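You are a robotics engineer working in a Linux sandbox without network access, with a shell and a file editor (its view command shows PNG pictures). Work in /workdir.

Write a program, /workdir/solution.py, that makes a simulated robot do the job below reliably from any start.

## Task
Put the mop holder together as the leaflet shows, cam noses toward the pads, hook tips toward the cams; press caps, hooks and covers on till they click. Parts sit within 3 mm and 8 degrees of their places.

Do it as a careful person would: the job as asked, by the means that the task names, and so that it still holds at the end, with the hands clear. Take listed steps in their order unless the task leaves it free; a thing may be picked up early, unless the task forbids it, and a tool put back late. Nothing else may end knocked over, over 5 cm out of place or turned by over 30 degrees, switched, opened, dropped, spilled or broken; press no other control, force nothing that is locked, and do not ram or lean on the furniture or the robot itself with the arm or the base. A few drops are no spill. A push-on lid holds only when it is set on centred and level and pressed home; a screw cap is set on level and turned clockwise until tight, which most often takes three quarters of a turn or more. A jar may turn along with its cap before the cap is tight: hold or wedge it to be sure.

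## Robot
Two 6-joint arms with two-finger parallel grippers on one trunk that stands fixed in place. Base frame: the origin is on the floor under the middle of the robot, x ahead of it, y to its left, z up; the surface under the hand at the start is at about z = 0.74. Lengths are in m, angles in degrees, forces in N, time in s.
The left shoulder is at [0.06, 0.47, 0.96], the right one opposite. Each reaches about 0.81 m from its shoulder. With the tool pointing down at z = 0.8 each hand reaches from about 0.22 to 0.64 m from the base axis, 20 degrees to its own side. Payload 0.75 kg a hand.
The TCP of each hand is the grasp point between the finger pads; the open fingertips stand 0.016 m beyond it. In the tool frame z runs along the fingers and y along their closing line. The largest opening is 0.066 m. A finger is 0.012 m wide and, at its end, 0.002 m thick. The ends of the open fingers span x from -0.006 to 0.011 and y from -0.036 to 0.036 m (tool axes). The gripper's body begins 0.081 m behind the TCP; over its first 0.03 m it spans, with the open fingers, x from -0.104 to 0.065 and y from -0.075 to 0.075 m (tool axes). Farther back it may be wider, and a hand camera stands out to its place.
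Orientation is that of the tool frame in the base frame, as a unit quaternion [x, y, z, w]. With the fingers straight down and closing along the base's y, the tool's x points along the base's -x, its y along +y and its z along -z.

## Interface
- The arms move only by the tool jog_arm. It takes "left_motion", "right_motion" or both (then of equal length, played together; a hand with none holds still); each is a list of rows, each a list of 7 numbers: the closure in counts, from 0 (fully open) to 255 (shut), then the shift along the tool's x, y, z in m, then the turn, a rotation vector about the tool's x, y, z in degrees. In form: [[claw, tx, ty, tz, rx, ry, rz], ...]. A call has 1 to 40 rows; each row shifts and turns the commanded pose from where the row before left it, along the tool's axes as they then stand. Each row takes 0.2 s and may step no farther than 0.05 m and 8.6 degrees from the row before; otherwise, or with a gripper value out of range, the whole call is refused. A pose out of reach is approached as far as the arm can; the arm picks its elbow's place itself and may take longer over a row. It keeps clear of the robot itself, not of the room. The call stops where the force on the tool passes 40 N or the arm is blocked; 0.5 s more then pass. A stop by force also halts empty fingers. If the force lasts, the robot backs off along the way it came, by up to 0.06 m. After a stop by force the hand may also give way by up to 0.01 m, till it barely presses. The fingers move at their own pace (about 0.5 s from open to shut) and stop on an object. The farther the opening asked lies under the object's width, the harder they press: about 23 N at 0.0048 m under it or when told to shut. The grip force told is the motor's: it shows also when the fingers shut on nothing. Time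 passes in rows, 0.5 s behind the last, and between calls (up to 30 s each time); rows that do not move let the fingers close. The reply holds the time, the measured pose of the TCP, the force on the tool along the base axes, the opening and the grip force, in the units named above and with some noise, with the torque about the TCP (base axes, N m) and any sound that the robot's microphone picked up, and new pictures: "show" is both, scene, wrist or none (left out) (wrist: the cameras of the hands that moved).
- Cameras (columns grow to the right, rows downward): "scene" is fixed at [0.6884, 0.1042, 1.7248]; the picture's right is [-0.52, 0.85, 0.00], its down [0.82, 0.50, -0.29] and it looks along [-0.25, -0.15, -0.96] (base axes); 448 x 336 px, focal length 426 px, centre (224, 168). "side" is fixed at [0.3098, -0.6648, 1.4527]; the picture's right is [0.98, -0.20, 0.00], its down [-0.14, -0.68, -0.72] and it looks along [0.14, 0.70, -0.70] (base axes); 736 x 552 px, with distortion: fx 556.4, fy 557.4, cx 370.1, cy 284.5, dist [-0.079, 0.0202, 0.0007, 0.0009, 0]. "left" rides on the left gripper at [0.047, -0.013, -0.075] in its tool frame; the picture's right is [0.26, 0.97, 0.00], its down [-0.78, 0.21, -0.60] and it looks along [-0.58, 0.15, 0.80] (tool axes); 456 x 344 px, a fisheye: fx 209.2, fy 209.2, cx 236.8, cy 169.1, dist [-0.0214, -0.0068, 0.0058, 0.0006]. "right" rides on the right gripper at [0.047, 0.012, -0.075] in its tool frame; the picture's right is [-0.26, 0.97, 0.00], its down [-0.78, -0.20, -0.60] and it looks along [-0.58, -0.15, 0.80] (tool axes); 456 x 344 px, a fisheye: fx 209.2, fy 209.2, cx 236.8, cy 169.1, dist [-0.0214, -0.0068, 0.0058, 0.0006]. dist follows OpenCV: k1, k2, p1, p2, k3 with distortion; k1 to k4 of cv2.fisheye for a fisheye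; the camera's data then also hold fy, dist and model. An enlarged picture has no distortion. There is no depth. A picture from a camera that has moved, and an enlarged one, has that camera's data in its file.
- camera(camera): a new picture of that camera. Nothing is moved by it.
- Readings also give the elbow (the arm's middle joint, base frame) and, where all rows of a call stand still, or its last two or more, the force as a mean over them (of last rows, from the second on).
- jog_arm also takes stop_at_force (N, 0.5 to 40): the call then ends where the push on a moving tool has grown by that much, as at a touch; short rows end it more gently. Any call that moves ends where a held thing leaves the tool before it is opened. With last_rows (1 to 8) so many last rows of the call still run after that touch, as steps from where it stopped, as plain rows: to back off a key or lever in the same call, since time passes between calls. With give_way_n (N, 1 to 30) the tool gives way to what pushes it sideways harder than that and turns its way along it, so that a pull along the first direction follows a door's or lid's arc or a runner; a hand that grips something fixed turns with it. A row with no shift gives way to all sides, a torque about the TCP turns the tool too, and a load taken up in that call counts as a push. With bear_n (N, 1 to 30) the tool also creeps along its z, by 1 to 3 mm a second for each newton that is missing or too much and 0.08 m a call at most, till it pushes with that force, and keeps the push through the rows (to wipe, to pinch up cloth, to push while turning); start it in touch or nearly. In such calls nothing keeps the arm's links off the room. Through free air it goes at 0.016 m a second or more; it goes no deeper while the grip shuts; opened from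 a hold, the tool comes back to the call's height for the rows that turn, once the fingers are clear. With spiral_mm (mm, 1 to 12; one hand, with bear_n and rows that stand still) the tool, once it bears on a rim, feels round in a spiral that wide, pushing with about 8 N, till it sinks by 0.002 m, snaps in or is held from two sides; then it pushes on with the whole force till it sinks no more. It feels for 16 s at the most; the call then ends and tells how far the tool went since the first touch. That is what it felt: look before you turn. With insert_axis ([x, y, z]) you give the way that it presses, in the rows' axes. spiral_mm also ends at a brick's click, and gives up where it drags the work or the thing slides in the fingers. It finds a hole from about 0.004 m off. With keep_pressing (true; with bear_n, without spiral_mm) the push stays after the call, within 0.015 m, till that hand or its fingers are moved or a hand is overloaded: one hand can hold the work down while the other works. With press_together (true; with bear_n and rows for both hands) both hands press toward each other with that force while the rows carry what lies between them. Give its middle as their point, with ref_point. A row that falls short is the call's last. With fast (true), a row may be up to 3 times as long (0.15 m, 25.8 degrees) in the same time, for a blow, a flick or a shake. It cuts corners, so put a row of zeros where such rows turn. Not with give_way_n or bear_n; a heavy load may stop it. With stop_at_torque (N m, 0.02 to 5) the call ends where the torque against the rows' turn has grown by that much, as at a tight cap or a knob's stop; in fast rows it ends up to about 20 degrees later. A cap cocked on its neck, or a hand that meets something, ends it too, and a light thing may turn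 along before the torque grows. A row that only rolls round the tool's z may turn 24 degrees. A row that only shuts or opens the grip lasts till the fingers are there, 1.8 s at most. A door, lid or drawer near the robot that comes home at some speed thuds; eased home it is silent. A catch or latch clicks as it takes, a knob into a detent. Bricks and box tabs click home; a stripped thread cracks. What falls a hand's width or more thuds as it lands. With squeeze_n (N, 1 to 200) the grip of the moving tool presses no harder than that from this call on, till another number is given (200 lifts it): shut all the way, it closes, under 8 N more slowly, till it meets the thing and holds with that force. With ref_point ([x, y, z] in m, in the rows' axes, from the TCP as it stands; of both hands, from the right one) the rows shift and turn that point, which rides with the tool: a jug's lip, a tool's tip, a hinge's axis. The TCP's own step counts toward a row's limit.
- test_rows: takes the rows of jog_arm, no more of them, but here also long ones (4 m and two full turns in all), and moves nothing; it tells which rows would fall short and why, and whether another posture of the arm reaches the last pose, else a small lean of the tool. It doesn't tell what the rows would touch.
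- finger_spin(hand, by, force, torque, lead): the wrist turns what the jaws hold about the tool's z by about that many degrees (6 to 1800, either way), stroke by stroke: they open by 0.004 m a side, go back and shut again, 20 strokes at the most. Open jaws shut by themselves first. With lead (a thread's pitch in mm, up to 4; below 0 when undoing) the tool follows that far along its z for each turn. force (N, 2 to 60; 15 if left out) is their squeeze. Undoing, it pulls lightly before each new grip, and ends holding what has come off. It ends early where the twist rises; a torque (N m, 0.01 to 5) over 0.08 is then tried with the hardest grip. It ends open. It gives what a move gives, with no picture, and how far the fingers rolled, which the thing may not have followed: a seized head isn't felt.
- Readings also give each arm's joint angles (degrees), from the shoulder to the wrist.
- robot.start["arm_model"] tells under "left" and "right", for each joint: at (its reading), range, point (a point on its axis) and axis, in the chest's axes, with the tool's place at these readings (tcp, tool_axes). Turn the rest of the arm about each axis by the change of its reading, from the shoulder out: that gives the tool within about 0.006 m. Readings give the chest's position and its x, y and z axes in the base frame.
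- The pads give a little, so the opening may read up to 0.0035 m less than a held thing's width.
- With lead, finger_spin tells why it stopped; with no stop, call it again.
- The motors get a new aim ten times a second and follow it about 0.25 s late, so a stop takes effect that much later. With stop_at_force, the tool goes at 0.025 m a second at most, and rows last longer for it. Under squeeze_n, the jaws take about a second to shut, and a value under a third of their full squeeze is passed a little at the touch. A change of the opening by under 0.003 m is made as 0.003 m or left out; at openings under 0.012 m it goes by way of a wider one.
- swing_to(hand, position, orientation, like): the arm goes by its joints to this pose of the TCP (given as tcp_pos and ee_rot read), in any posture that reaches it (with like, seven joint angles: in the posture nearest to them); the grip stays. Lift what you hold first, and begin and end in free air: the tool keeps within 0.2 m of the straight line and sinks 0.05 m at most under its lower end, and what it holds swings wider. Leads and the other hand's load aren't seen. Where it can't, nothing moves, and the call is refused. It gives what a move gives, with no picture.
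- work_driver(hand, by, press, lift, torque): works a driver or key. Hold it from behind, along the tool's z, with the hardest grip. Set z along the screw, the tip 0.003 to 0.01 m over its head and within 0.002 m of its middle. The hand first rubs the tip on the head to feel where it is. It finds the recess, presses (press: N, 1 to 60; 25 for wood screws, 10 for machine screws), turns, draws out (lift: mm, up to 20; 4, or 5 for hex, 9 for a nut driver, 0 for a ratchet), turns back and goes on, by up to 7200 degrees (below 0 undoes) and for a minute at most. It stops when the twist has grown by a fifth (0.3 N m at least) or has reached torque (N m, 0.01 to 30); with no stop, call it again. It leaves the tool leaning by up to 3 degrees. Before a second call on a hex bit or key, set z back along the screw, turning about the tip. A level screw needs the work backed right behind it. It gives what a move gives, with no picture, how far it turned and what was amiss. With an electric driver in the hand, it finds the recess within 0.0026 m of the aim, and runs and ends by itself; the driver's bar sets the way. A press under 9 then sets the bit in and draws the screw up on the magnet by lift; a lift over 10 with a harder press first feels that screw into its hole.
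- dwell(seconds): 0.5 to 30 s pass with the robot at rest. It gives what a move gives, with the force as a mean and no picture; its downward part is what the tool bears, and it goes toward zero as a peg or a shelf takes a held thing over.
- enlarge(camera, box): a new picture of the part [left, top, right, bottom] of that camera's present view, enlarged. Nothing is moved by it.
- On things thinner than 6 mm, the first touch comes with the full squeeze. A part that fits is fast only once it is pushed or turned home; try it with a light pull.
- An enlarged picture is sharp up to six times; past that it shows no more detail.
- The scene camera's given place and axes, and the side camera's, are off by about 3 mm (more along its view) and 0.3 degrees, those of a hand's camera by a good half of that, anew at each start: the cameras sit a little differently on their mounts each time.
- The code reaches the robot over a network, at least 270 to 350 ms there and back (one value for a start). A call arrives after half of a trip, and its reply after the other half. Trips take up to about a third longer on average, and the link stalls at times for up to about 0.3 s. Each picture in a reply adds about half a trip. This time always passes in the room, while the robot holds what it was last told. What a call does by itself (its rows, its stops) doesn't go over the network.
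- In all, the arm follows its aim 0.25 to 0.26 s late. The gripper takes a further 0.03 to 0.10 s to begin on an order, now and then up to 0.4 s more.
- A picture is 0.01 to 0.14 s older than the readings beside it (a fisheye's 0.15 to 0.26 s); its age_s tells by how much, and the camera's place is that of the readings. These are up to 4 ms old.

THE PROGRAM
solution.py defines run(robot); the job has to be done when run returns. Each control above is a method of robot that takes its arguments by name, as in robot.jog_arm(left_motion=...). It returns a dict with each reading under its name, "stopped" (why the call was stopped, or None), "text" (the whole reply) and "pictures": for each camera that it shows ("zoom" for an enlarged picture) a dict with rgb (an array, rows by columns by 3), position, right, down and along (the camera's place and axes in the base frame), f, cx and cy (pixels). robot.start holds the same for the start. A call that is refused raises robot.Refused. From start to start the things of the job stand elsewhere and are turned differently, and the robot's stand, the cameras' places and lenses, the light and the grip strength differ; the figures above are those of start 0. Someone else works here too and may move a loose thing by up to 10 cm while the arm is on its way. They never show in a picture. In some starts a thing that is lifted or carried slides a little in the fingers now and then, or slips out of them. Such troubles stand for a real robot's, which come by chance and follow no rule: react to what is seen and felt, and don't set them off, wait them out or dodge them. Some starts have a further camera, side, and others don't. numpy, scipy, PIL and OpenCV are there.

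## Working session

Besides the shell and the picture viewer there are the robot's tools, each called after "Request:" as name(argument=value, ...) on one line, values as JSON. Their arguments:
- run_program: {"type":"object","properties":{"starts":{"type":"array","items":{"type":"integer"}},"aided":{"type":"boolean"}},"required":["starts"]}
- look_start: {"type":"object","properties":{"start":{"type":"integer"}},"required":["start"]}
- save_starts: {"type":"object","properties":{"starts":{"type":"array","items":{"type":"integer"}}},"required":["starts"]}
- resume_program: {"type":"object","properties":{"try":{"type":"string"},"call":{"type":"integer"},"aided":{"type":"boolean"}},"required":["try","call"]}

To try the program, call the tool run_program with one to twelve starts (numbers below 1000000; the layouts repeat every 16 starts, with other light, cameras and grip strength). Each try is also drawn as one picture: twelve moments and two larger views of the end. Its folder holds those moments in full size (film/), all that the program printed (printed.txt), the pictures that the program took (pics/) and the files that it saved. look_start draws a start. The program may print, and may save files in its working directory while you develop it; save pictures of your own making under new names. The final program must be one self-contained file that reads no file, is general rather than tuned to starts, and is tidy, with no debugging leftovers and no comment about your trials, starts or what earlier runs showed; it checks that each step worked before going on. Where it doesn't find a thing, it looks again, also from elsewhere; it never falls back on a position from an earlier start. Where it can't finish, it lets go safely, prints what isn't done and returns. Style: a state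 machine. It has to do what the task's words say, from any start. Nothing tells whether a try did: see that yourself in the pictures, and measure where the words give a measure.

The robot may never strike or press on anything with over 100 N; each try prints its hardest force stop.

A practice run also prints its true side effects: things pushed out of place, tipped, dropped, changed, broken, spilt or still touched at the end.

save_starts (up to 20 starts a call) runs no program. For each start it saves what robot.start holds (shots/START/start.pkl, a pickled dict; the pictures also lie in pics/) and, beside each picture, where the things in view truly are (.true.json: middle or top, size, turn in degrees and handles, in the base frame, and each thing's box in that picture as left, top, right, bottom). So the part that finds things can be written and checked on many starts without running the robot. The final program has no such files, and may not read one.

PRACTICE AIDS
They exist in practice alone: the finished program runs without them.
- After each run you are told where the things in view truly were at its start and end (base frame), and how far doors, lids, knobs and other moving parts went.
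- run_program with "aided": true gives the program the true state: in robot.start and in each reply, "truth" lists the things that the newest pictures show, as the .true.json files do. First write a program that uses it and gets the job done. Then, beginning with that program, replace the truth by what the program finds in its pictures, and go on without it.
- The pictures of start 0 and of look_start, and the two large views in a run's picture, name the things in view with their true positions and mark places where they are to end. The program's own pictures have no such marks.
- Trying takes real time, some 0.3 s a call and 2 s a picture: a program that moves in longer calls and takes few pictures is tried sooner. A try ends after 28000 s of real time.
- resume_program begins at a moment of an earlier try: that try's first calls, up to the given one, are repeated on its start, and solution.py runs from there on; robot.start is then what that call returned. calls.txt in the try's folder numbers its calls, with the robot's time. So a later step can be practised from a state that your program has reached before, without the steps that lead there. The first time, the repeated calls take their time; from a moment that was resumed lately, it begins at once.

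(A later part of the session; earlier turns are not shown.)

```bash
cd /workdir/dev && cat s80_job.py
```

```text
# ---------------------------------------------------------------------------
# The job, as a state machine: each state is a method that returns the next one
# ---------------------------------------------------------------------------

PARKED = np.array([-15.0, -12, 95, 0, 95, -15])
HOVER = 50 * MM


@dataclass(eq=False)
class Seat:
    kind: Kind
    T: np.ndarray
    filled: bool = False    # a part is on it
    clicked: bool = False
    home: bool = False      # and it has been seen to sit right
    attempts: int = 0

    def hypotheses(self):
        return [(shifted(self.T, height * UP), spread((0.5, 0.5, 2), (1, 1, 5)))
                for height in np.arange(0, min(self.kind.entry, 12), 4) * MM]


class Assembly:
    def __init__(self, robot):
        self.robot = robot
        self.arms = [Arm(robot, "left"), Arm(robot, "right")]
        self.arm = None     # the one at work; the other is parked
        self.rail = None
        self.seats, self.loose = [], []
        self.seat = self.part = self.plan = None
        self.held = None    # the part's pose in the hand
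        self.failed_grasps = []

    def run(self):
        state = self.find_rail
        while state:
            state = self.step(state)

    def step(self, state):
        try:
            return state()
        except Interrupted as stop:
            print("interrupted", stop)
            return self.recover

    # --- helpers ---

    def seated(self):
        return [(seat.kind.shape, seat.T) for seat in self.seats if seat.filled]

    def bodies(self, but=None):
        return self.seated() + [(part.kind.shape, part.T) for part in self.loose if part is not but]

    def terrain(self, but=None):
        return Terrain(self.rail, self.bodies(but))

    def use(self, arm):
        if self.arm not in (None, arm):
            self.arm.travel(self.arm.calibration.hand(PARKED), self.terrain())
        self.arm = arm
        return arm

    def look_at(self, point, half=100):
        view = self.arm.look(point, half)
        held = [] if self.held is None else [(self.part.kind.shape, self.arm.hand @ self.held)]
        self.fixed = fix_hand(self.arm, view, self.rail, self.bodies(), held)
        return Scene(view, self.rail, self.arm.bodies())

    def go_to_lookout(self, arm, x, y, height):
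        """Takes a hand, fingers open, over a point of the rail's frame, leaning as far as its reach needs."""
        self.use(arm).claw = 0
        point = apply(self.rail, np.array([x, y, height]) * MM)
        axis = unit(np.cross(point - arm.chain.shoulder, UP))
        leans = Rotation.from_rotvec(np.arange(0, 50, 5)[:, None] * DEG * axis).as_matrix()
        hands = pose(leans @ rot("z", 12 * arm.chain.signs[0]) @ rot("y", 180), point)
        arm.travel(hands[posture_cost(arm.calibration, hands).argmin()], self.terrain())

    def observe(self, scene):
        """Brings the list of loose parts up to date with a picture; returns the fresh sightings."""
        fresh = []
        for kind in KINDS:
            free = [seat for seat in self.seats if seat.kind is kind and not seat.filled]
            expected = [guess for seat in free for guess in seat.hypotheses()]
            if kind is HOOK:
                expected += [(self.rail @ pose(p=np.array([*hole, 3]) * MM), spread((2.5, 2.5, 1.5), 1.5))
                             for hole in STAND_HOLES]
            if free:
                fresh += scene.find(kind, [pair for pair in expected if scene.faces(pair[0])], self.seated())
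        self.loose = [part for part in self.loose if not scene.lacks(part.kind, part.T)]
        for part in fresh:
            twins = [old for old in self.loose if old.kind is part.kind and old not in fresh
                     and np.linalg.norm(old.centre - part.centre) < 20 * MM]
            if all(part.merit > old.merit - 0.05 for old in twins):
                self.loose = [old for old in self.loose if old not in twins] + [part]
        return fresh

    def missing(self):
        return [kind for kind in KINDS if sum(part.kind is kind for part in self.loose)
                < sum(seat.kind is kind and not seat.filled for seat in self.seats)]

    def measure_held(self):
        """Looks how the part sits in the fingers, and where the hand is if the rail is in view."""
        arm, kind = self.arm, self.part.kind
        scene = self.look_at(apply(arm.hand @ self.held, kind.shape.centre / 2))
        A = adjoint(inv(self.held) @ pose(p=PINCH))
        for doubt, trials in ((spread((1.5, 0.7, 1.5), (1.5, 3, 1.5)), 900), (spread((5, 1, 5), (4, 18, 4)), 5000)):
            seen = scene.examine(kind, arm.hand @ self.held, A @ doubt @ A.T, self.seated(), trials=trials)
            trace('held', seen=seen, scene=scene, change=to_twist(pose(p=-PINCH) @ inv(arm.hand) @ seen.T @ inv(self.held) @ pose(p=PINCH)), fixed=self.fixed)
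            if seen.support > 0.7 and seen.overlap > 0.7:
                self.held = inv(arm.hand) @ seen.T
                return True
        return False

    # --- states ---

    def find_rail(self):
        for arm in self.arms:
            arm.line_to(arm.chain.tool(PARKED), ROW_SHIFT)
        for camera in ("scene", "side"):
            if camera in self.robot.start["pictures"] and self.rail is None:
                view = View(self.robot.camera(camera=camera)["pictures"][camera])
                rough = spot_rail(view)
                if rough is not None:
                    pixels = view.project(apply(rough, RAIL.points))
                    box = view.box(view.project(rough[:3, 3]), np.ptp(pixels, axis=0) / 2 + 12)
                    view = View(self.robot.enlarge(camera=camera, box=box)["pictures"]["zoom"])
                    self.rail = measure_rail(view, rough, spread(6, (0.3, 0.3, 1.5)))
        if self.rail is None:
            return self.finish
        self.seats = [Seat(kind, self.rail @ pose(p=np.array([*place, kind.level]) * MM))
                      for kind in KINDS for place in kind.places]
        return self.calibrate

    def calibrate(self):
        for arm in reversed(self.arms):
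            way = np.sign(apply(inv(self.rail), arm.chain.shoulder)[0])
            self.go_to_lookout(arm, way * 130, -140, 300)
            arm.set_gap(25 * MM)
            fix_mount(arm, arm.look(apply(arm.hand, PINCH), 80))
            arm.set_gap(MAX_GAP)
            middle = apply(self.rail, np.array([way * 120, 0, 0]) * MM)
            view = self.look_at(middle).view
            if not self.fixed:
                return self.finish
            balance_white(arm, view, self.rail)
            self.go_to_lookout(arm, way * 130, -30, 110)
            self.look_at(middle)
            for x in (130, 310):
                self.go_to_lookout(arm, way * x, -135, 300)
                self.observe(self.look_at(apply(self.rail, np.array([way * (x - 10), -45, 0]) * MM), 103))
        return self.choose

    def survey(self):
        for arm in sorted(self.arms, key=lambda arm: arm is not self.arm):
            way = np.sign(apply(inv(self.rail), arm.chain.shoulder)[0])
            for x in (130, 310):
                self.go_to_lookout(arm, way * x, -135, 300)
                self.observe(self.look_at(apply(self.rail, np.array([way * (x - 10), -45, 0]) * MM), 103))
                if not self.missing():
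                    return self.choose
        return self.choose

    def choose(self):
        """Of the leaflet's present step, picks the seat that is hardest to reach and its handiest part."""
        for kind in KINDS:
            options = []
            seats = [seat for seat in self.seats if seat.kind is kind and not seat.filled and seat.attempts < 3]
            terrains = {part: self.terrain(part) for part in self.loose if part.kind is kind and seats}
            for seat in seats:
                plans = [(Planner(self.arms, terrain, kind, seat.T).from_table(part.T), part, seat)
                         for part, terrain in terrains.items()]
                options += sorted((p for p in plans if p[0]), key=lambda p: p[0].cost)[:1]
            if options:
                self.plan, self.part, self.seat = max(options, key=lambda p: (p[2] is self.seat, p[0].cost))
                return self.approach
        return self.finish

    def approach(self):
        arm, kind, before = self.use(self.plan.arm), self.part.kind, self.part
        arm.claw = 0
        arm.travel(shifted(before.T @ self.plan.grasp, HOVER * UP), self.terrain())
        scene = self.look_at(before.centre, 80)
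        near = [part for part in self.observe(scene)
                if part.kind is kind and np.linalg.norm(part.centre - before.centre) < 20 * MM]
        self.loose = [part for part in self.loose if part is not before and part not in near] + near[:1]
        if not near:
            self.seat.attempts += 1
            return self.survey if self.missing() else self.choose
        self.part = near[0]
        alike = self.part.T @ pose(rot("z", kind.turns))
        changes = to_twist(inv(before.T) @ alike)
        best = np.linalg.norm(changes[:, 3:], axis=1).argmin()
        self.part.T = alike[best]
        trace('hover', seen=self.part, scene=scene, change=changes[best], fixed=self.fixed)
        if np.linalg.norm(changes[best, :3]) > 10 * MM or np.linalg.norm(changes[best, 3:]) > 12 * DEG:
            self.seat.attempts += 0.5
            return self.choose
        return self.grasp

    def grasp(self):
        arm, part, plan = self.arm, self.part, self.plan
        target, gap = part.T @ plan.grasp, opening(plan.width, REACH_IN_PLAY)
        pinch = apply(target, PINCH)
        arm.set_gap(gap)
        clear = apply(part.T, part.kind.shape.points)[:, 2].max() - pinch[2] + 9 * MM
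        arm.line_to(shifted(target, clear * UP))
        arm.settle(shifted(target, clear * UP), pinch + clear * UP, 1.2 * MM, 4 * MM)
        arm.line_to(shifted(target, MM * UP), 8 * MM)
        arm.settle(target, pinch, 1.0 * MM, 1.0 * MM)
        trace('at', error=to_twist(inv(target) @ arm.hand))
        arm.set_gap(0)
        self.loose.remove(part)
        trace('grip', gap=arm.gap, width=plan.width)
        if abs(arm.gap - plan.width) > 5 * MM:
            return self.recover
        self.held = inv(plan.grasp)
        return self.carry

    def carry(self):
        arm, kind = self.arm, self.part.kind
        arm.line_to(shifted(arm.hand, 20 * MM * UP), 8 * MM)
        self.measure_held()
        above = (kind.entry if self.plan.final else 0) * MM + 18 * MM
        arm.travel(shifted(self.plan.goal, above * UP) @ inv(self.held), self.terrain(),
                   apply(self.held, surface_points(kind.shape, 6 * MM)))
        return self.align if self.plan.final else self.set_down

    def set_down(self):
        arm, goal = self.arm, self.plan.goal
        self.measure_held()
        arm.line_to(shifted(goal, 4 * MM * UP) @ inv(self.held), 8 * MM)
        arm.settle(shifted(goal, 4 * MM * UP) @ inv(self.held), goal[:3, 3], 3 * MM, 2 * MM)
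        arm.line_to(shifted(goal, -1.5 * MM * UP) @ inv(self.held))
        self.part.T = self.part.kind.lying(goal[:3, :3], apply(arm.hand @ self.held, self.part.kind.shape.centre),
                                           self.rail[2, 3])
        trace('down', error=to_twist(inv(goal) @ arm.hand @ self.held))
        arm.set_gap(opening(self.plan.width, REACH_IN_PLAY))
        self.held = None
        self.loose.append(self.part)
        arm.line_to(shifted(arm.hand, HOVER * UP))
        return self.choose

    def align(self):
        arm, goal, entry = self.arm, self.plan.goal, self.part.kind.entry * MM
        self.measure_held()
        for above, tolerance in ((12 * MM, 1.0 * MM), (4 * MM, 0.5 * MM)):
            wanted = shifted(goal, (entry + above) * UP)
            arm.line_to(wanted @ inv(self.held))
            arm.settle(wanted @ inv(self.held), wanted[:3, 3], tolerance, 2 * MM)
        self.measure_held()
        arm.settle(wanted @ inv(self.held), wanted[:3, 3], 0.4 * MM, 2 * MM)
        trace('aligned', error=to_twist(inv(wanted) @ arm.hand @ self.held))
        return self.insert

    def insert(self):
        arm, goal, kind = self.arm, self.plan.goal, self.part.kind
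        start, clicks = (arm.joints, arm.aim, arm.play), arm.clicks
        hand, foot = arm.hand, (arm.hand @ self.held)[:3, 3]
        way = foot[2] - goal[2, 3]
        stages = [(depth, 0) for depth in np.linspace(0, way, 2 + int(way / (9 * MM)))[1:]]
        stages += [(way, force) for force in ((3, 8, 14, 20, 26, 32) if kind.clicks else (3,))]
        for depth, force in stages:
            arm.bear(start, shifted(hand, -depth * UP), (arm.hand @ self.held)[:3, 3], force)
            trace('in', depth=depth, newtons=force, error=to_twist(inv(goal) @ arm.hand @ self.held), force=arm.force, gap=arm.gap)
            if arm.clicks > clicks:
                self.seat.clicked = True
                break
        arm.bear(start, arm.hand, foot, 0)
        return self.release

    def release(self):
        arm = self.arm
        arm.set_gap(opening(self.plan.width, LET_GO_PLAY))
        self.held, self.seat.filled = None, True
        arm.line_to(shifted(arm.hand, 45 * MM * UP), 10 * MM)
        return self.verify

    def verify(self):
        seat = self.seat
        self.arm.set_gap(MAX_GAP)
        scene = self.look_at(apply(seat.T, seat.kind.shape.centre))
        others = [body for body in self.seated() if body[1] is not seat.T]
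        seen = max((scene.examine(seat.kind, T, doubt, others) for T, doubt in seat.hypotheses()),
                   key=lambda sighting: sighting.merit)
        trace('verify', seen=seen, scene=scene, change=to_twist(inv(seat.T) @ seen.T), fixed=self.fixed)
        seat.filled = seat.home = seen.sound
        seat.attempts += 1
        return self.choose if seen.sound else self.survey

    def recover(self):
        arm = self.arm
        self.seat.attempts += 1
        arm.set_gap(min(arm.gap + 12 * MM, MAX_GAP))
        self.held = None
        arm.line_to(shifted(arm.hand, HOVER * UP))
        return self.survey

    def finish(self):
        self.use(None)
        for seat in self.seats:
            if not seat.home:
                print("Not done:", seat.kind.name)


def run(robot):
    Assembly(robot).run()
```

```bash
cd /workdir/dev && cat s30_view.py s40_kinematics.py
```

```text
# ---------------------------------------------------------------------------
# Pictures, and fitting a shape's edges to them
# ---------------------------------------------------------------------------

class View:
    """A picture with its lens. T is the camera's pose: x right, y down, z along its view."""

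    def __init__(self, picture, white=1.0):
        self.rgb = (np.asarray(picture["rgb"]) * white).astype(np.float32)
        axes = np.column_stack([picture[k] for k in ("right", "down", "along")])
        self.T = pose(Rotation.from_matrix(axes).as_matrix(), picture["position"])
        self.focal = np.array([picture["f"], picture.get("fy") or picture["f"]], float)
        self.middle = np.array([picture["cx"], picture["cy"]], float) - 0.5
        self.size = np.array(self.rgb.shape[1::-1])
        self.fisheye = picture.get("model") == "fisheye"
        self.dist = picture.get("dist")
        self.smooth = cv2.GaussianBlur(self.rgb, (0, 0), 0.7)

    def _radius(self, angle):
        """Distance from the picture's middle, in focal lengths, of a ray at this angle."""
        if self.fisheye:
            return angle * (1 + sum(k * angle ** (2 * i + 2) for i, k in enumerate(self.dist)))
        r = np.tan(np.minimum(angle, 1.4))
        if self.dist is None:
            return r
        square = np.minimum(r * r, 1)
        return r * (1 + self.dist[0] * square + self.dist[1] * square ** 2)

    def pixels(self, local):
        """Pixels of points given in the camera's frame."""
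        off = np.maximum(np.hypot(local[..., 0], local[..., 1]), 1e-12)
        scale = self._radius(np.arctan2(off, local[..., 2])) / off
        return self.middle + self.focal * local[..., :2] * scale[..., None]

    def project(self, points):
        return self.pixels(apply(inv(self.T), points))

    def rays(self, pixels):
        flat = (np.asarray(pixels, float) - self.middle) / self.focal
        angles = np.linspace(0, 1.4, 2000)
        angle = np.interp(np.linalg.norm(flat, axis=-1), self._radius(angles), angles)[..., None]
        return np.concatenate([unit(flat) * np.sin(angle), np.cos(angle)], -1) @ self.T[:3, :3].T

    def on_level(self, pixels, z):
        rays, origin = self.rays(pixels), self.T[:3, 3]
        return origin + rays * ((z - origin[2]) / np.minimum(rays[..., 2:], -1e-6))

    def shows(self, pixels, border=3):
        inside = np.all((pixels >= border) & (pixels <= self.size - 1 - border), -1)
        if self.fisheye:
            inside &= np.linalg.norm((pixels - self.middle) / self.focal, axis=-1) < 1.02
        return inside

    def box(self, pixel, half):
        """A box within the picture that reaches about half pixels each way from this one."""
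        half = np.minimum(half, self.size // 2)
        middle = np.clip(pixel, half, self.size - half)
        return [int(round(value)) for value in (*(middle - half), *(middle + half))]

    def scale_at(self, point):
        """Pixels per metre at a point."""
        return self.focal[0] / np.linalg.norm(point - self.T[:3, 3])


def sample(image, pixels):
    grid = np.ascontiguousarray(pixels, np.float32)
    return cv2.remap(image, grid, None, cv2.INTER_LINEAR, borderMode=cv2.BORDER_REPLICATE)


def tint(rgb):
    """Colour as (brightness, redness, blueness), scaled so that shading counts for little."""
    total = rgb.sum(-1) + 45
    red, green, blue = np.moveaxis(rgb, -1, 0)
    return np.stack([0.16 * np.log(total), (red - green) / total, (blue - green) / total], -1)


@dataclass
class EdgePoints:
    local: np.ndarray     # in the shape's frame
    pixels: np.ndarray
    normals: np.ndarray   # across the edge, in the picture
    before: np.ndarray    # expected tints on its two sides
    after: np.ndarray


def visible_edges(view, shape, T, others, spacing=4.0):
    """Points on those edges of a shape that the view should show."""
    eye = apply(inv(T), view.T[:3, 3])
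    a, b, left, right = np.moveaxis(shape.edges, 1, 0)
    outline = np.sum((eye - a) * left, 1) * np.sum((eye - a) * right, 1) < 0
    keep = outline | (np.sum(left * right, 1) < 0.8)
    a, b = a[keep], b[keep]
    length = np.linalg.norm(view.project(apply(T, a)) - view.project(apply(T, b)), axis=1)
    total = np.r_[0, np.cumsum(np.clip(length, 1e-3, 1500))]
    along = np.interp(np.arange(spacing / 2, total[-1], spacing), total, np.arange(len(total)))
    edge = along.astype(int)
    local = a[edge] + (b - a)[edge] * (along % 1)[:, None]
    pixels = view.project(apply(T, local))
    shown = view.shows(pixels, 5)
    local, pixels, edge = local[shown], pixels[shown], edge[shown]
    tangents = unit(view.project(apply(T, local + 1e-4 * unit(b - a)[edge])) - pixels)
    normals = tangents[:, ::-1] * (1, -1)
    sight = apply(T, local) - view.T[:3, 3]
    rays = np.vstack([unit(sight)] + [view.rays(pixels + s * normals) for s in (-1.5, 1.5)])
    depth, colour, _ = cast([(shape, T)] + others, view.T[:3, 3], rays)
    _, before, after = np.split(tint(colour), 3)
    in_front = depth.reshape(3, -1) - np.linalg.norm(sight, axis=1)
    keep = (in_front[0] > -1.0 * MM) & (in_front.min(0) > -8 * MM)
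    keep &= np.nan_to_num(np.linalg.norm(after - before, axis=1)) > 0.02
    return EdgePoints(local[keep], pixels[keep], normals[keep], before[keep], after[keep])


def contrast(view, edges, pixels):
    """How well the picture shows each edge point's expected step at pixels[point, trial]: 0 to 1."""
    across = 2.0 * edges.normals[:, None]
    before, after = (tint(sample(view.smooth, pixels + s * across)) for s in (-1, 1))
    expected = (edges.after - edges.before)[:, None]
    step = np.sum((after - before) * expected, -1) / np.sum(expected ** 2, -1)
    hue_error = sum(np.sum((seen - meant[:, None])[..., 1:] ** 2, -1)
                    for seen, meant in ((before, edges.before), (after, edges.after)))
    allowed = 0.12 ** 2 + 0.3 * np.sum(edges.before[:, 1:] ** 2 + edges.after[:, 1:] ** 2, 1)
    return np.clip(step / 0.7, 0, 1) / (1 + (hue_error / allowed[:, None]) ** 2)


def edge_candidates(view, edges, reach):
    """The strongest steps across each edge point: their offsets in pixels and their quality."""
    offsets = np.arange(-reach - 1, reach + 1.1, 0.5)
    line = edges.pixels[:, None] + offsets[:, None] * edges.normals[:, None]
    tangent = (edges.normals[:, ::-1] * (1, -1))[:, None]
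    profile = sum(sample(view.smooth, line + s * tangent) for s in (-1.3, 0, 1.3)) / 3
    slope = np.linalg.norm(profile[:, 2:] - profile[:, :-2], axis=-1)
    left, middle, right = slope[:, :-2], slope[:, 1:-1], slope[:, 2:]
    peak = (middle >= left) & (middle > right)
    exact = offsets[2:-2] + 0.25 * (right - left) / np.maximum(2 * middle - left - right, 1e-6)
    quality = peak * contrast(view, edges, line[:, 2:-2]) * middle / (middle + 3)
    best = np.argsort(-quality, 1)[:, :3]
    return np.take_along_axis(exact * peak, best, 1), np.take_along_axis(quality, best, 1)


def pixel_jacobian(view, T, local):
    """Pixel motion of points per unit of each twist component of their shape: [point, 2, 6]."""
    base = view.project(apply(T, local))
    moved = [view.project(apply(T @ from_twist(step), local)) for step in np.eye(6) * 1e-6]
    return (np.stack(moved, -1) - base[..., None]) / 1e-6


def search_pose(view, edges, T, covariance, trials):
    """The twist, within the covariance, that lays the edges best on the picture's."""
    pick = slice(None, None, 1 + len(edges.local) // 220)
    edges = EdgePoints(*(values[pick] for values in vars(edges).values()))
    root = np.linalg.cholesky(covariance)
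    motion = pixel_jacobian(view, T, edges.local) @ root
    random = np.random.default_rng(0)
    seeds = np.zeros((1, 6))
    for width, count in ((1.2, trials), (0.35, trials // 3), (0.15, trials // 4), (0.06, 200)):
        tried = seeds[np.arange(count) % len(seeds)] + width * random.normal(size=(count, 6))
        tried = np.vstack([seeds, tried])
        pixels = edges.pixels[:, None] + np.swapaxes(motion @ tried.T, 1, 2)
        score = contrast(view, edges, pixels).mean(0) - 0.002 * np.sum(tried ** 2, 1)
        seeds = tried[np.argsort(-score)[:8]]
    return root @ seeds[0]


@dataclass
class Fit:
    T: np.ndarray
    information: np.ndarray   # of a twist in the shape's frame, from the picture alone
    pull: np.ndarray          # information times the twist that the picture alone would still add
    support: float            # share of the expected edge points that were found
    count: int


def fit_shape(view, shape, guess, covariance, others, attached=(), trials=900):
    """Fits the pose of a shape to the picture, starting from a guess with this covariance.

    others are bodies that stay put; attached ones (posed as at the guess) move with the shape.
    """
    def edges_at(T):
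        along = [(body, T @ inv(guess) @ at) for body, at in attached]
        return visible_edges(view, shape, T, list(others) + along)

    nothing = Fit(guess, np.zeros((6, 6)), np.zeros(6), 0.0, 0)
    T, prior = guess, np.linalg.inv(covariance)
    edges = edges_at(T)
    if len(edges.local) < 12:
        return nothing
    T = T @ from_twist(search_pose(view, edges, T, covariance, trials))
    for widths in ((4.0, 3.0, 2.0), (2.0, 1.4, 1.0), (1.0, 0.8, 0.8)):
        edges = edges_at(T)
        if len(edges.local) < 12:
            return nothing
        offsets, quality = edge_candidates(view, edges, 2 * widths[0] + 1)
        J = np.einsum("pi,pij->pj", edges.normals, pixel_jacobian(view, T, edges.local))
        so_far, step = to_twist(inv(guess) @ T), np.zeros(6)
        rows = np.arange(len(J))
        for width in np.repeat(widths, 2):
            weights = quality * np.exp(-0.5 * ((offsets - (J @ step)[:, None]) / width) ** 2)
            best = weights.argmax(1)
            weight, offset = weights[rows, best], offsets[rows, best]
            information = J.T @ (weight[:, None] * J)
            step = np.linalg.solve(information + prior, J.T @ (weight * offset) - prior @ so_far)
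        T = T @ from_twist(step)
    found = weight > 0.12
    pull = J.T @ (weight * (offset - J @ step))
    return Fit(T, information, pull, found.mean(), int(found.sum()))


# ---------------------------------------------------------------------------
# The arm's geometry, and how the hand's true pose differs from its readings
# ---------------------------------------------------------------------------

UPPER_ARM = np.array([0.0595, 0.0, 0.3])
FOREARM, WRIST_TO_TCP = 0.3, 0.1997
STRAIGHT_ELBOW = np.arctan2(UPPER_ARM[0], UPPER_ARM[2]) / DEG
JOINT_LOW = np.array([-100, -60, 17, -110, 10, -168])
JOINT_HIGH = np.array([110, 68, 160, 110, 122, 168])


class Chain:
    """One arm as its motors read it. Joints are in degrees; all methods take stacks, too."""

    def __init__(self, side, shoulder):
        self.shoulder = shoulder
        self.signs = np.where([1, 0, 0, 1, 0, 1], 1.0 if side == "right" else -1.0, 1.0)

    def frames(self, joints):
        """Poses of the elbow, the wrist and the tool."""
        q = np.moveaxis(joints * self.signs, -1, 0)
        elbow = pose(rot("z", q[0]) @ rot("y", q[1]), self.shoulder) @ pose(rot("y", q[2]), UPPER_ARM)
        wrist = elbow @ pose(rot("z", q[3]) @ rot("y", q[4]) @ rot("z", q[5]), FOREARM * UP)
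        return elbow, wrist, wrist @ pose(p=WRIST_TO_TCP * UP)

    def tool(self, joints):
        return self.frames(joints)[2]

    def joints(self, T):
        """Joints for a tool pose; out of reach, the arm points straight at it."""
        x, y, z = np.moveaxis(T[..., :3, 3] - WRIST_TO_TCP * T[..., :3, 2] - self.shoulder, -1, 0)
        upper = np.linalg.norm(UPPER_ARM)
        cosine = (x * x + y * y + z * z - upper ** 2 - FOREARM ** 2) / (2 * upper * FOREARM)
        bend = np.arccos(np.clip(cosine, -1, 1))
        lag = np.arctan2(FOREARM * np.sin(bend), upper + FOREARM * np.cos(bend))
        waist = np.arctan2(y, x) / DEG
        shoulder = (np.arctan2(np.hypot(x, y), z) - lag) / DEG - STRAIGHT_ELBOW
        elbow = bend / DEG + STRAIGHT_ELBOW
        W = rot("y", -shoulder - elbow) @ rot("z", -waist) @ T[..., :3, :3]
        wrist = [np.arctan2(W[..., 1, 2], W[..., 0, 2]), np.arccos(np.clip(W[..., 2, 2], -1, 1)),
                 np.arctan2(W[..., 2, 1], -W[..., 2, 0])]
        return np.stack([waist, shoulder, elbow] + [a / DEG for a in wrist], -1) * self.signs


class Calibration:
    """Kalman estimate of the errors of joint zeros, joint scales, the arm's base and its tool."""

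    def __init__(self, chain):
        self.chain = chain
        self.values = np.zeros(24)
        deviations = np.r_[1, 1, 1, 2.5, 2.5, 2.5, [0.004] * 6,
                           [5 * MM] * 3, [0.4 * DEG] * 3, [2 * MM] * 3, [0.5 * DEG] * 3]
        self.covariance = np.diag(deviations ** 2)

    def hand(self, joints, values=None):
        zero, scale, base, tool = np.split(self.values if values is None else values, 4)
        return from_twist(base) @ self.chain.tool(joints * (1 + scale) + zero) @ from_twist(tool)

    def joints(self, T):
        zero, scale, base, tool = np.split(self.values, 4)
        return (self.chain.joints(inv(from_twist(base)) @ T @ inv(from_twist(tool))) - zero) / (1 + scale)

    def _jacobian(self, joints):
        moved = np.array([self.hand(joints, self.values + step) for step in np.eye(24) * 1e-6])
        return to_twist(inv(self.hand(joints)) @ moved).T / 1e-6

    def doubt(self, joints):
        """Covariance of the hand's predicted pose, as a twist in its own frame."""
        H = self._jacobian(joints)
        return H @ self.covariance @ H.T

    def loosen(self, base=0.0, tool=0.0):
        self.covariance[12:18, 12:18] += base
        self.covariance[18:, 18:] += tool

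    def learn(self, joints, seen, covariance):
        H = self._jacobian(joints)
        gain = self.covariance @ H.T @ np.linalg.inv(H @ self.covariance @ H.T + covariance)
        self.values = self.values + gain @ to_twist(inv(self.hand(joints)) @ seen)
        self.covariance = self.covariance - gain @ H @ self.covariance
        self.covariance = (self.covariance + self.covariance.T) / 2


def within_limits(joints, margin=0.0):
    return np.all((joints >= JOINT_LOW + margin) & (joints <= JOINT_HIGH - margin), -1)


def posture_cost(calibration, T):
    """How awkward hand poses are for an arm; infinite where it can't take them."""
    q = calibration.joints(T)
    lean = angle_between(T[..., :3, 2], -UP)
    cost = (lean / 35) ** 2 + (np.maximum(50 - q[..., 2], 0) / 16) ** 2
    cost += (np.maximum(q[..., 1] - 58, 0) / 6) ** 2 + (np.maximum(30 - q[..., 4], 0) / 12) ** 2
    cost += (q[..., 5] / 250) ** 2 + (np.maximum(np.abs(q[..., 5]) - 150, 0) / 12) ** 2
    return np.where(within_limits(q) & (lean < 62), cost, np.inf)
```

```bash
cd /workdir/dev && cat s50_planning.py s70_seeing.py
```

```text
# ---------------------------------------------------------------------------
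# Clearances, and planning who takes a part how
# ---------------------------------------------------------------------------

@functools.lru_cache(maxsize=200)
def surface_points(shape, spacing):
    """Points spread over a shape, about this far apart."""
    points = []
    for solid in shape.solids:
        bottom, top = (0 * ring + ring.mean(0) for ring in solid.rings[[0, -1]])
        for low, high in zip([bottom, *solid.rings], [*solid.rings, top]):
            for ring in np.linspace(low, high, 2 + int(np.abs(high - low).max() / spacing)):
                for a, b in zip(ring, np.roll(ring, -1, 0)):
                    count = 1 + int(np.linalg.norm(b - a) / spacing)
                    points.append(np.linspace(a, b, count, endpoint=False))
    return np.vstack(points)


@functools.lru_cache(maxsize=None)
def hand_points(side, gap_mm):
    """Points on the fingers' ends, and on the rest of the hand."""
    gap = gap_mm * MM
    rest = np.vstack([surface_points(palm_shape(gap), 16 * MM), camera_shape(side).points])
    return surface_points(finger_shape(gap), 6 * MM), rest[rest[:, 2] > -0.15]


class Terrain:
    """Heights of all that stands on the table, on a millimetre grid in the rail's frame."""

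    CORNER, SIZE = np.array([-760, -480]), np.array([1520, 860])
    WIDENINGS = (1, 4, 14)
    SURROUNDINGS = Shape(block(BLACK, 130, 520, -9, 45, -495, 15), block(BLACK, 200, 520, -9, 150, -660, 15),
                         block(BLACK, 300, 520, -9, 65, 610, 15))
    PLATFORM = Shape(block(BLACK, 600, 1400, 800, 835, -110, 0))

    def __init__(self, rail, bodies):
        self.to_rail = inv(rail)
        fixed = [(RAIL, rail), (BENCH, rail), (self.SURROUNDINGS, rail), (self.PLATFORM, np.eye(4))]
        outlines = [apply(self.to_rail @ T, solid.points)
                    for shape, T in fixed + bodies for solid in shape.solids]
        behind = (np.arange(self.SIZE[1]) + self.CORNER[1]) * MM - BOARD_HIGH[1]
        self.heights = {}
        for widening in self.WIDENINGS:
            grid = np.full(self.SIZE[::-1], -9 * MM, np.float32)
            for points in sorted(outlines, key=lambda p: p[:, 2].max()):
                hull = cv2.convexHull(np.rint(points[:, :2] / MM - self.CORNER).astype(np.int32))
                top = float(points[:, 2].max())
                cv2.fillConvexPoly(grid, hull, top)
                cv2.polylines(grid, [hull], True, top, 2 * widening)
            leaflet = 1.75 * (behind + (widening - 12) * MM) - 9 * MM
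            self.heights[widening] = np.maximum(grid, leaflet[:, None].astype(np.float32))

    def headroom(self, T, points, widening):
        """For each pose, the least height of the points over the terrain, its things widened so."""
        local = (self.to_rail @ T).astype(np.float32)
        at = local[..., :3, :3] @ points.T.astype(np.float32) + local[..., :3, 3:]
        x, y = (np.clip(at[..., i, :] / MM - self.CORNER[i] + 0.5, 0, self.SIZE[i] - 1).astype(int)
                for i in (0, 1))
        return (at[..., 2, :] - self.heights[widening][y, x]).min(-1)

    def hand_room(self, side, T, gap, roomy=False):
        """How far the hand could sink before it comes too close to something."""
        tips, rest = hand_points(side, int(round(gap / MM)))
        near, far = (4, 14) if roomy else (1, 4)
        return np.minimum(self.headroom(T, tips, near) - (2.0 if roomy else 0.8) * MM,
                          self.headroom(T, rest, far) - (12 if roomy else 4) * MM)

    def crowding(self, side, T, gaps):
        """Cost of hand poses for lack of room; infinite where the hand would touch something."""
        cost = np.zeros(len(T))
        for gap in np.unique(gaps):
            same = gaps == gap
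            cost[same] = np.where(self.hand_room(side, T[same], gap) < 0, np.inf,
                                  1.5 * (self.hand_room(side, T[same], gap, roomy=True) < 0))
        return cost

    def free_spots(self, radius, near, count):
        """Middles of bare patches of the board, those nearest to a point first."""
        bare = (np.abs(self.heights[1]) < 0.5 * MM).astype(np.uint8)
        room = cv2.distanceTransform(bare, cv2.DIST_L2, 5)[::10, ::10] * MM
        rows, columns = np.nonzero(room > radius)
        local = (np.column_stack([columns, rows]) * 10 + self.CORNER) * MM
        spots = apply(inv(self.to_rail), np.column_stack([local, np.zeros(len(local))]))
        merit = np.linalg.norm(spots[:, :2] - near[:2], axis=1) - 3 * np.minimum(room[rows, columns], 0.06)
        chosen = []
        for spot in spots[np.argsort(merit)]:
            if len(chosen) < count and all(np.linalg.norm(spot - other) > 0.045 for other in chosen):
                chosen.append(spot)
        return chosen


MAX_GAP = 0.066
REACH_IN_PLAY, LET_GO_PLAY = 14 * MM, 5 * MM   # how much wider than a part the fingers stand


def opening(width, play):
    return np.minimum(width + play, MAX_GAP)


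@dataclass
class Plan:
    """The next move of a part: this arm takes it with this grasp, to its seat or to a stopover."""
    arm: object
    grasp: np.ndarray
    width: float
    goal: np.ndarray
    final: bool
    cost: float


class Planner:
    """Finds the cheapest chain of moves that brings a part to a seat.

    Where no one grasp of one arm will do, the part is set down on the board in between,
    which hands it to the other arm or turns it over.
    """

    MOVE_COST, SEAT_WEIGHT, MOST_MOVES = 5.0, 2.0, 4

    def __init__(self, arms, terrain, kind, seat):
        self.arms, self.terrain, self.kind = arms, terrain, kind
        self.seats = seat @ pose(rot("z", kind.turns))
        between = np.mean([arm.chain.shoulder for arm in arms], 0) + (0.32, 0, 0)
        spots = terrain.free_spots(kind.shape.radius + 12 * MM, between, 4)
        self.stopovers = np.array([kind.lying(rot("z", yaw) @ rest, spot, spot[2]) for spot in spots
                                   for rest in kind.rests for yaw in range(0, 360, 20)]).reshape(-1, 4, 4)

    def hand_cost(self, arm, hands, gaps):
        cost = posture_cost(arm.calibration, hands)
        usable = np.isfinite(cost)
        cost[usable] += self.terrain.crowding(arm.side, hands[usable], gaps[usable])
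        return cost

    def from_table(self, start, avoid=()):
        """The first move for a part that lies at start. Grasps in avoid, as (arm, pose), cost extra."""
        kind = self.kind
        places = np.vstack([start[None], self.seats, self.stopovers])
        is_seat = np.r_[False, [True] * len(self.seats), [False] * len(self.stopovers)].astype(bool)
        cost = np.full((len(places), len(self.arms), len(kind.grasps)), np.inf)
        for number, place in enumerate(places):
            hands = place @ kind.grasps
            roll = np.abs(hands[:, 2, 1])
            fit = (hands[:, 2, 2] < -0.45) & (roll < (0.45 if number == 0 else 0.05))
            for a, arm in enumerate(self.arms):
                cost[number, a, fit] = posture_cost(arm.calibration, hands[fit]) + 6 * roll[fit]
        for arm, grasp in avoid:
            alike = np.linalg.norm(to_twist(inv(grasp) @ kind.grasps)[:, 3:], axis=1) < 25 * DEG
            cost[0, self.arms.index(arm), alike] += 2.0
        weight = np.where(is_seat, self.SEAT_WEIGHT, 1.0)[:, None, None]
        unchecked = set(range(len(places)))
        while True:
            total, route, (a, g) = self._cheapest(cost * weight, is_seat)
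            if not np.isfinite(total):
                return None
            if not unchecked & set(route):
                return Plan(self.arms[a], kind.grasps[g], kind.widths[g], places[route[1]],
                            is_seat[route[1]], total)
            for number in unchecked & set(route):
                unchecked.remove(number)
                gaps = opening(kind.widths, LET_GO_PLAY if is_seat[number] else REACH_IN_PLAY)
                for arm, row in zip(self.arms, cost[number]):
                    fit = np.isfinite(row)
                    row[fit] += self.terrain.crowding(arm.side, places[number] @ kind.grasps[fit], gaps[fit])

    def _cheapest(self, cost, is_seat):
        """Total cost, places passed and first (arm, grasp) of the best chain from place 0 to a seat."""
        flat = cost.reshape(len(cost), -1)
        own = np.tile(self.kind.costs, len(self.arms)) + self.MOVE_COST
        holding, origin = flat[0] + own, np.zeros(flat.shape[1], int)
        best, history = (np.inf, [0], (0, 0)), []
        for _ in range(self.MOST_MOVES):
            if holding.min() >= best[0]:
                break
            arriving = flat + holding
            history.append((origin, arriving.argmin(1)))
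            arrived = arriving.min(1)
            end = np.where(is_seat, arrived, np.inf).argmin()
            if is_seat[end] and arrived[end] < best[0]:
                route = [end]
                for came_from, held_by in reversed(history):
                    hold = held_by[route[0]]
                    route.insert(0, came_from[hold])
                best = arrived[end], route, np.unravel_index(hold, cost.shape[1:])
            leaving = flat + np.where(is_seat, np.inf, arrived)[:, None]
            holding, origin = leaving.min(0) + own, leaving.argmin(0)
        return best

    def from_hand(self, arm, grasp, width, wanted):
        """Where a part can go as it now sits in the fingers: the wanted pose, its seat or a stopover."""
        places = np.vstack([wanted[None], self.seats, self.stopovers])
        cost = self.hand_cost(arm, places @ grasp, np.full(len(places), opening(width, LET_GO_PLAY)))
        cost[1:] += 20
        cost[1 + len(self.seats):] += 40 - 10 * self.stopovers[:, 2, 2]
        goal = places[cost.argmin()]
        final = np.linalg.norm(goal[:3, 3] - self.seats[0, :3, 3]) < MM
        return Plan(arm, grasp, width, goal, final, cost.min()) if np.isfinite(cost.min()) else None


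# ---------------------------------------------------------------------------
# Finding the rail and the parts in pictures
# ---------------------------------------------------------------------------

def spot_rail(view):
    """A rough pose of the rail: the grey bar with wood all round it."""
    cell = 4 * MM
    x, y = np.meshgrid(np.arange(0.05, 1.0, cell), np.arange(-0.7, 0.7, cell))
    ground = np.dstack([x, y, np.full_like(x, BOARD_LEVEL + 8 * MM)])
    pixels = view.project(ground)
    rgb = sample(view.smooth, pixels)
    warmth = tint(rgb) @ (0, 1, -1)
    lit = view.shows(pixels) & (rgb.mean(-1) > 0.4 * np.percentile(rgb.mean(-1), 85))
    greyness = (np.clip((0.1 - warmth) / 0.06, -1, 1) * lit).astype(np.float32)
    offsets = np.dstack(np.meshgrid(*[np.arange(-60, 61) * cell] * 2))
    found = []
    for yaw in range(-180, 0, 3):
        outside = (np.abs(offsets @ rot("z", yaw)[:2, :2]) - RAIL.points[:, :2].max(0)).max(-1)
        bar, ring = outside < -2 * MM, (outside > 6 * MM) & (outside < 36 * MM)
        score = cv2.filter2D(greyness, -1, bar / bar.sum() - ring / ring.sum(), borderType=cv2.BORDER_CONSTANT)
        found.append((score.max(), pose(rot("z", yaw), ground.reshape(-1, 3)[score.argmax()] - 8 * MM * UP)))
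    score, T = max(found, key=lambda pair: pair[0])
    return T if score > 0.7 else None


def measure_rail(view, rough, covariance):
    """The rail's level pose, either way round, or None where its edges aren't there."""
    guesses = rough, rough @ pose(rot("z", 180))
    fits = [fit_shape(view, RAIL, T, covariance, [], [(BENCH, T)], trials=4000) for T in guesses]
    fit = max(fits, key=lambda fit: fit.count)
    if fit.support < 0.6 or fit.count < 100:
        return None
    return pose(rot("z", np.arctan2(fit.T[1, 0], fit.T[0, 0]) / DEG), fit.T[:3, 3])


def fix_hand(arm, view, rail, resting, held=()):
    """Corrects the arm's calibration, and the view's pose, by where the view shows the rail."""
    A = adjoint(inv(rail) @ arm.hand)
    doubt = A @ (arm.calibration.doubt(arm.joints) + spread(0.8, 0.3)) @ A.T
    trials = 5000 if np.trace(doubt[3:, 3:]) > DEG ** 2 else 900
    fit = fit_shape(view, RAIL, rail, doubt, [*arm.bodies(), *held], [(BENCH, rail), *resting], trials)
    if fit.support < 0.6 or fit.count < 40:
        return False
    information = fit.information + 0.05 * np.linalg.inv(doubt)
    apparent = fit.T @ from_twist(np.linalg.solve(information, fit.pull))
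    covariance = np.linalg.inv(A.T @ information @ A) * (1 + fit.count / 60) + spread(0.1, 0.05)
    arm.calibration.learn(arm.joints, rail @ inv(apparent) @ arm.hand, covariance)
    view.T = arm.hand @ arm.mount
    return True


def fix_mount(arm, view):
    """Corrects where the camera sits on the hand by where the view shows the fingers."""
    hand = arm.hand
    backdrop = (Shape(block(WOOD, 4000, 4000, -10, 0)), pose(p=BOARD_LEVEL * UP))
    fit = fit_shape(view, finger_shape(arm.gap), hand, spread(1.5, 0.1), [backdrop, arm.bodies()[1]])
    if fit.support > 0.6:
        arm.mount = inv(fit.T) @ view.T
        arm.calibration.values[18:] += to_twist(inv(hand) @ fit.T)


def balance_white(arm, view, rail):
    """Sets the gains of the hand's camera so that the rail looks grey."""
    pixels = np.dstack(np.meshgrid(*[np.arange(4, size - 4, 4) for size in view.size]))
    owner = cast([(RAIL, rail), *arm.bodies()], view.T[:3, 3], view.rays(pixels.reshape(-1, 2)))[2]
    gains = GREY / np.median(sample(view.smooth, pixels).reshape(-1, 3)[owner == 0], 0)
    arm.white = arm.white * gains / gains.mean()


def grown(mask, pixels):
    disc = cv2.getStructuringElement(cv2.MORPH_ELLIPSE, (2 * int(pixels) + 1,) * 2)
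    return cv2.dilate(mask.astype(np.uint8), disc) > 0


def colour_masks(view):
    _, red, blue = np.moveaxis(tint(view.smooth), -1, 0)
    level = view.smooth.mean(-1)
    yellowish = blue < -0.06 - 0.2 * red
    masks = {CAM: (red > 0.155) & yellowish,
             COVER: (red > 0.1) & (red + blue > 0.075) & ~yellowish,
             CAP: (red < -0.05) & (red + blue < -0.15),
             HOOK: (blue > 0.03) & (blue - red > 0.08)}
    masks[PAD] = (level < 0.52 * np.percentile(level, 75)) & (red - blue < 0.115) & ~np.any(list(masks.values()), 0)
    return masks


@dataclass(eq=False)
class Sighting:
    kind: Kind
    T: np.ndarray
    overlap: float   # of its outline with its colour
    support: float   # of its edges
    shown: float     # share of it that isn't hidden

    @property
    def merit(self):
        return self.overlap + 0.5 * self.support + 0.25 * self.shown

    @property
    def sound(self):
        return self.overlap > 0.66 and self.support > 0.45 and self.shown > 0.35

    @property
    def centre(self):
        return apply(self.T, self.kind.shape.centre)


class Scene:
    """One picture, with what is known to be in it: the rail, the bench and the hand."""

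    def __init__(self, view, rail, hand):
        self.view, self.rail = view, rail
        self.fixed = [(RAIL, rail), (BENCH, rail), *hand]
        self.masks = colour_masks(view)
        coarse = np.dstack(np.meshgrid(*[np.linspace(1, size - 2, size // 3) for size in view.size]))
        _, colour, owner = cast(self.fixed, view.T[:3, 3], view.rays(coarse.reshape(-1, 2)))
        dark = ((owner < 0) | (colour.max(1) < 60)).astype(np.uint8).reshape(coarse.shape[:2])
        self.dark_anyway = grown(cv2.resize(dark, tuple(view.size), interpolation=cv2.INTER_NEAREST), 6)

    def evidence(self, kind):
        """For each pixel: 1 for the kind's colour, 0 where something may hide it, else -1."""
        own = self.masks[kind] & ~self.dark_anyway if kind is PAD else self.masks[kind]
        return np.where(own, 1, np.where(np.any(list(self.masks.values()), 0), 0, -1)).astype(np.float32)

    def silhouette(self, shape, T, corner, size, scale=1.0):
        canvas = np.zeros(tuple(size[::-1]), np.float32)
        for solid in shape.solids:
            pixels = (self.view.project(apply(T, solid.points)) - corner) * scale
            cv2.fillConvexPoly(canvas, cv2.convexHull(np.rint(pixels * 8).astype(np.int32)), 1.0, shift=3)
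        return canvas

    def examine(self, kind, guess, covariance, others=(), evidence=None, trials=900):
        """Fits a part from a guess and rates the outcome."""
        view = self.view
        evidence = self.evidence(kind) if evidence is None else evidence
        fit = fit_shape(view, kind.shape, guess, covariance, [*self.fixed, *others], trials=trials)
        outline = view.project(apply(fit.T, kind.shape.points))
        step = max(1.0, np.sqrt(np.prod(np.ptp(outline, axis=0))) / 30)
        rim = 5 * MM * view.scale_at(fit.T[:3, 3])
        grid = np.dstack(np.meshgrid(*map(np.arange, outline.min(0) - rim, outline.max(0) + rim, (step, step))))
        rays, eye, part = view.rays(grid.reshape(-1, 2)), view.T[:3, 3], (kind.shape, fit.T)
        whole, visible = (cast(bodies, eye, rays)[2].reshape(grid.shape[:2]) == 0
                          for bodies in ([part], [part, *self.fixed]))
        seen = sample(evidence, grid) * view.shows(grid, 0)
        right, wrong = np.sum(seen[visible] > 0.3), np.sum(seen[visible] < -0.3)
        stray = np.sum(seen[grown(whole, rim / step) & ~whole] > 0.3)
        return Sighting(kind, fit.T, right / max(right + wrong + stray, 1), fit.support,
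                        (right + wrong) / max(whole.sum(), 1))

    def ground_levels(self, points):
        eye = points.mean(0) + 5 * UP
        rays = unit(points - eye)
        levels = eye[2] + cast(self.fixed[:2], eye, rays)[0] * rays[:, 2]
        return np.clip(levels, self.rail[2, 3] - 9 * MM, self.rail[2, 3] + 18 * MM)

    def unrest(self, sighting):
        """A handicap for a pose in which a part would float, sink in or topple."""
        points = apply(sighting.T, surface_points(sighting.kind.shape, 3 * MM))
        heights = points[:, 2] - self.ground_levels(points)
        feet = (points - sighting.centre)[heights < heights.min() + 2.5 * MM, :2] / MM
        overhang = -cv2.pointPolygonTest(cv2.convexHull(feet.astype(np.float32)), (0, 0), True)
        return min(0.025 * (max(abs(heights.min()) / MM - 2.5, 0) + max(overhang, 0)), 0.25)

    def footings(self, spot, radius):
        """How the ground round a spot may bear a part: (lean, level) pairs, one only where it is even."""
        around = unit(circle(1, 0))
        levels = self.ground_levels(np.vstack([spot, spot + (radius + 3 * MM) * around]))
        axis = unit(np.cross(levels[1:] @ around, UP))
        leans = (18, 36) if np.ptp(levels) > 2 * MM else ()
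        return [(UPRIGHT, levels[0])] + [(Rotation.from_rotvec(lean * DEG * axis).as_matrix(), levels.min())
                                         for lean in leans]

    def lying_guesses(self, kind, middle, footings, evidence):
        """Ways to lie on the ground that explain the kind's colour round a pixel, with their handicaps."""
        view = self.view
        cell = 0.7 * MM
        scale = 1 / (cell * view.scale_at(view.on_level(middle, footings[0][1])))
        size = np.full(2, int(3.2 * kind.shape.radius / cell))
        searched = middle + (np.dstack(np.meshgrid(*[np.arange(2 * size[0])] * 2)) - size) / scale
        patch = np.maximum(sample(evidence, searched) * view.shows(searched, 0) - 0.1, -0.7)
        guesses = []
        for rest, (lean, level) in itertools.product(kind.rests, footings):
            found = []
            for yaw in range(0, 360 // (len(kind.turns) if abs(rest[2, 2]) > 0.9 else 1), 15):
                R = lean @ rot("z", yaw) @ rest
                height = apply(kind.lying(R, np.zeros(3), level), kind.shape.centre)[2]
                T = kind.lying(R, view.on_level(middle, height), level)
                template = self.silhouette(kind.shape, T, middle - size / scale / 2, size, scale)
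                _, score, _, at = cv2.minMaxLoc(cv2.matchTemplate(patch, template, cv2.TM_CCORR))
                handicap = 0.05 * (rest is not kind.rests[0]) + 0.02 * (lean is not UPRIGHT)
                centre = view.on_level(middle + (at - size / 2) / scale, height)
                found.append((score * (1 - handicap), handicap, lean is not UPRIGHT, kind.lying(R, centre, level)))
            found.sort(key=lambda guess: -guess[0])
            turned_round = [guess for guess in found if np.trace(guess[3][:3, :3].T @ found[0][3][:3, :3]) < 0]
            guesses += found[:1] + turned_round[:1]
        best = max(guess[0] for guess in guesses)
        return [guess[1:] for guess in guesses if guess[0] > max(0, 0.7 * best)]

    def explain(self, kind, blob, evidence, expected, others):
        """The best account of a blob: a part where one is expected, or lying flat, or leaning."""
        view, tried = self.view, []
        for T, covariance in expected:
            outline = self.silhouette(kind.shape, T, 0, view.size)
            if outline[blob].sum() > 0.2 * max(min(outline.sum(), blob.sum()), 1):
                tried.append((self.examine(kind, T, covariance, others, evidence), -0.03))
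        middle = np.argwhere(blob).mean(0)[::-1]
        footings = self.footings(view.on_level(middle, self.rail[2, 3] + 8 * MM), kind.shape.radius)
        for handicap, leans, T in self.lying_guesses(kind, middle, footings, evidence):
            along_view = np.r_[view.rays(middle), 0, 0, 0] * (5 if leans else 2) * MM
            doubt = spread((2, 2, 0.5), (6, 6, 7) if leans else (0.6, 0.6, 7)) + np.outer(along_view, along_view)
            sighting = self.examine(kind, T, about(kind, T, doubt), others, evidence, 400)
            tried.append((sighting, handicap + self.unrest(sighting)))
        if not tried:
            return None
        best = max(tried, key=lambda pair: pair[0].merit - pair[1])[0]
        if 0.5 < best.overlap < 0.85:
            leaning = self.examine(kind, best.T, about(kind, best.T, spread(3, 15)), others, evidence, 3000)
            return leaning if leaning.merit > best.merit + 0.12 else best
        return best

    def faces(self, T):
        return angle_between(T[:3, 3] - self.view.T[:3, 3], self.view.rays(self.view.size / 2)) < 45

    def lacks(self, kind, T):
        """Whether the picture shows clearly that there is no part at this pose."""
        if not self.faces(T):
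            return False
        inside = self.evidence(kind)[self.silhouette(kind.shape, T, 0, self.view.size) > 0]
        enough = (12 * MM * self.view.scale_at(T[:3, 3])) ** 2
        return np.sum(inside < 0) > max(enough, 3 * np.sum(inside >= 0))

    def find(self, kind, expected=(), others=()):
        """Sightings of a kind's parts, but for the others. expected: (pose, covariance) pairs worth a try."""
        view, evidence, sightings = self.view, self.evidence(kind), []
        for shape, T in others:
            if shape is kind.shape and self.faces(T):
                known = grown(self.silhouette(shape, T, 0, view.size), 3 * MM * view.scale_at(T[:3, 3]))
                evidence[known & (evidence > 0)] = 0
        unexplained = cv2.morphologyEx((evidence > 0).astype(np.uint8), cv2.MORPH_OPEN, np.ones((3, 3)))
        for _ in range(16):
            count, labels, stats, middles = cv2.connectedComponentsWithStats(unexplained)
            spots = view.on_level(middles, self.rail[2, 3] + 8 * MM)
            areas = stats[:, cv2.CC_STAT_AREA] / np.array([view.scale_at(spot) for spot in spots]) ** 2
            wanted = on_bench(self.rail, spots) & (areas > (11 * MM) ** 2) & (np.arange(count) > 0)
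            if not wanted.any():
                break
            blob = labels == np.argmax(areas * wanted)
            best = self.explain(kind, blob, evidence, expected, others)
            if best and best.sound and on_bench(self.rail, best.centre):
                sightings.append(best)
                covered = grown(self.silhouette(kind.shape, best.T, 0, view.size), 2)
                evidence[covered & (evidence > 0)] = 0
                blob = covered if (covered & blob).any() else blob
            unexplained[blob] = 0
        return sightings


def about(kind, T, covariance):
    """A covariance about a part's centre along the base's axes, as one of its own twist."""
    A = adjoint(pose(T[:3, :3].T, kind.shape.centre))
    return A @ covariance @ A.T


def on_bench(rail, points):
    """Whether points are over the board or the strip of table round it."""
    local = apply(inv(rail), points)[..., :2]
    return np.all((local > BOARD_LOW - 42 * MM) & (local < BOARD_HIGH + (40 * MM, 15 * MM)), -1)
```

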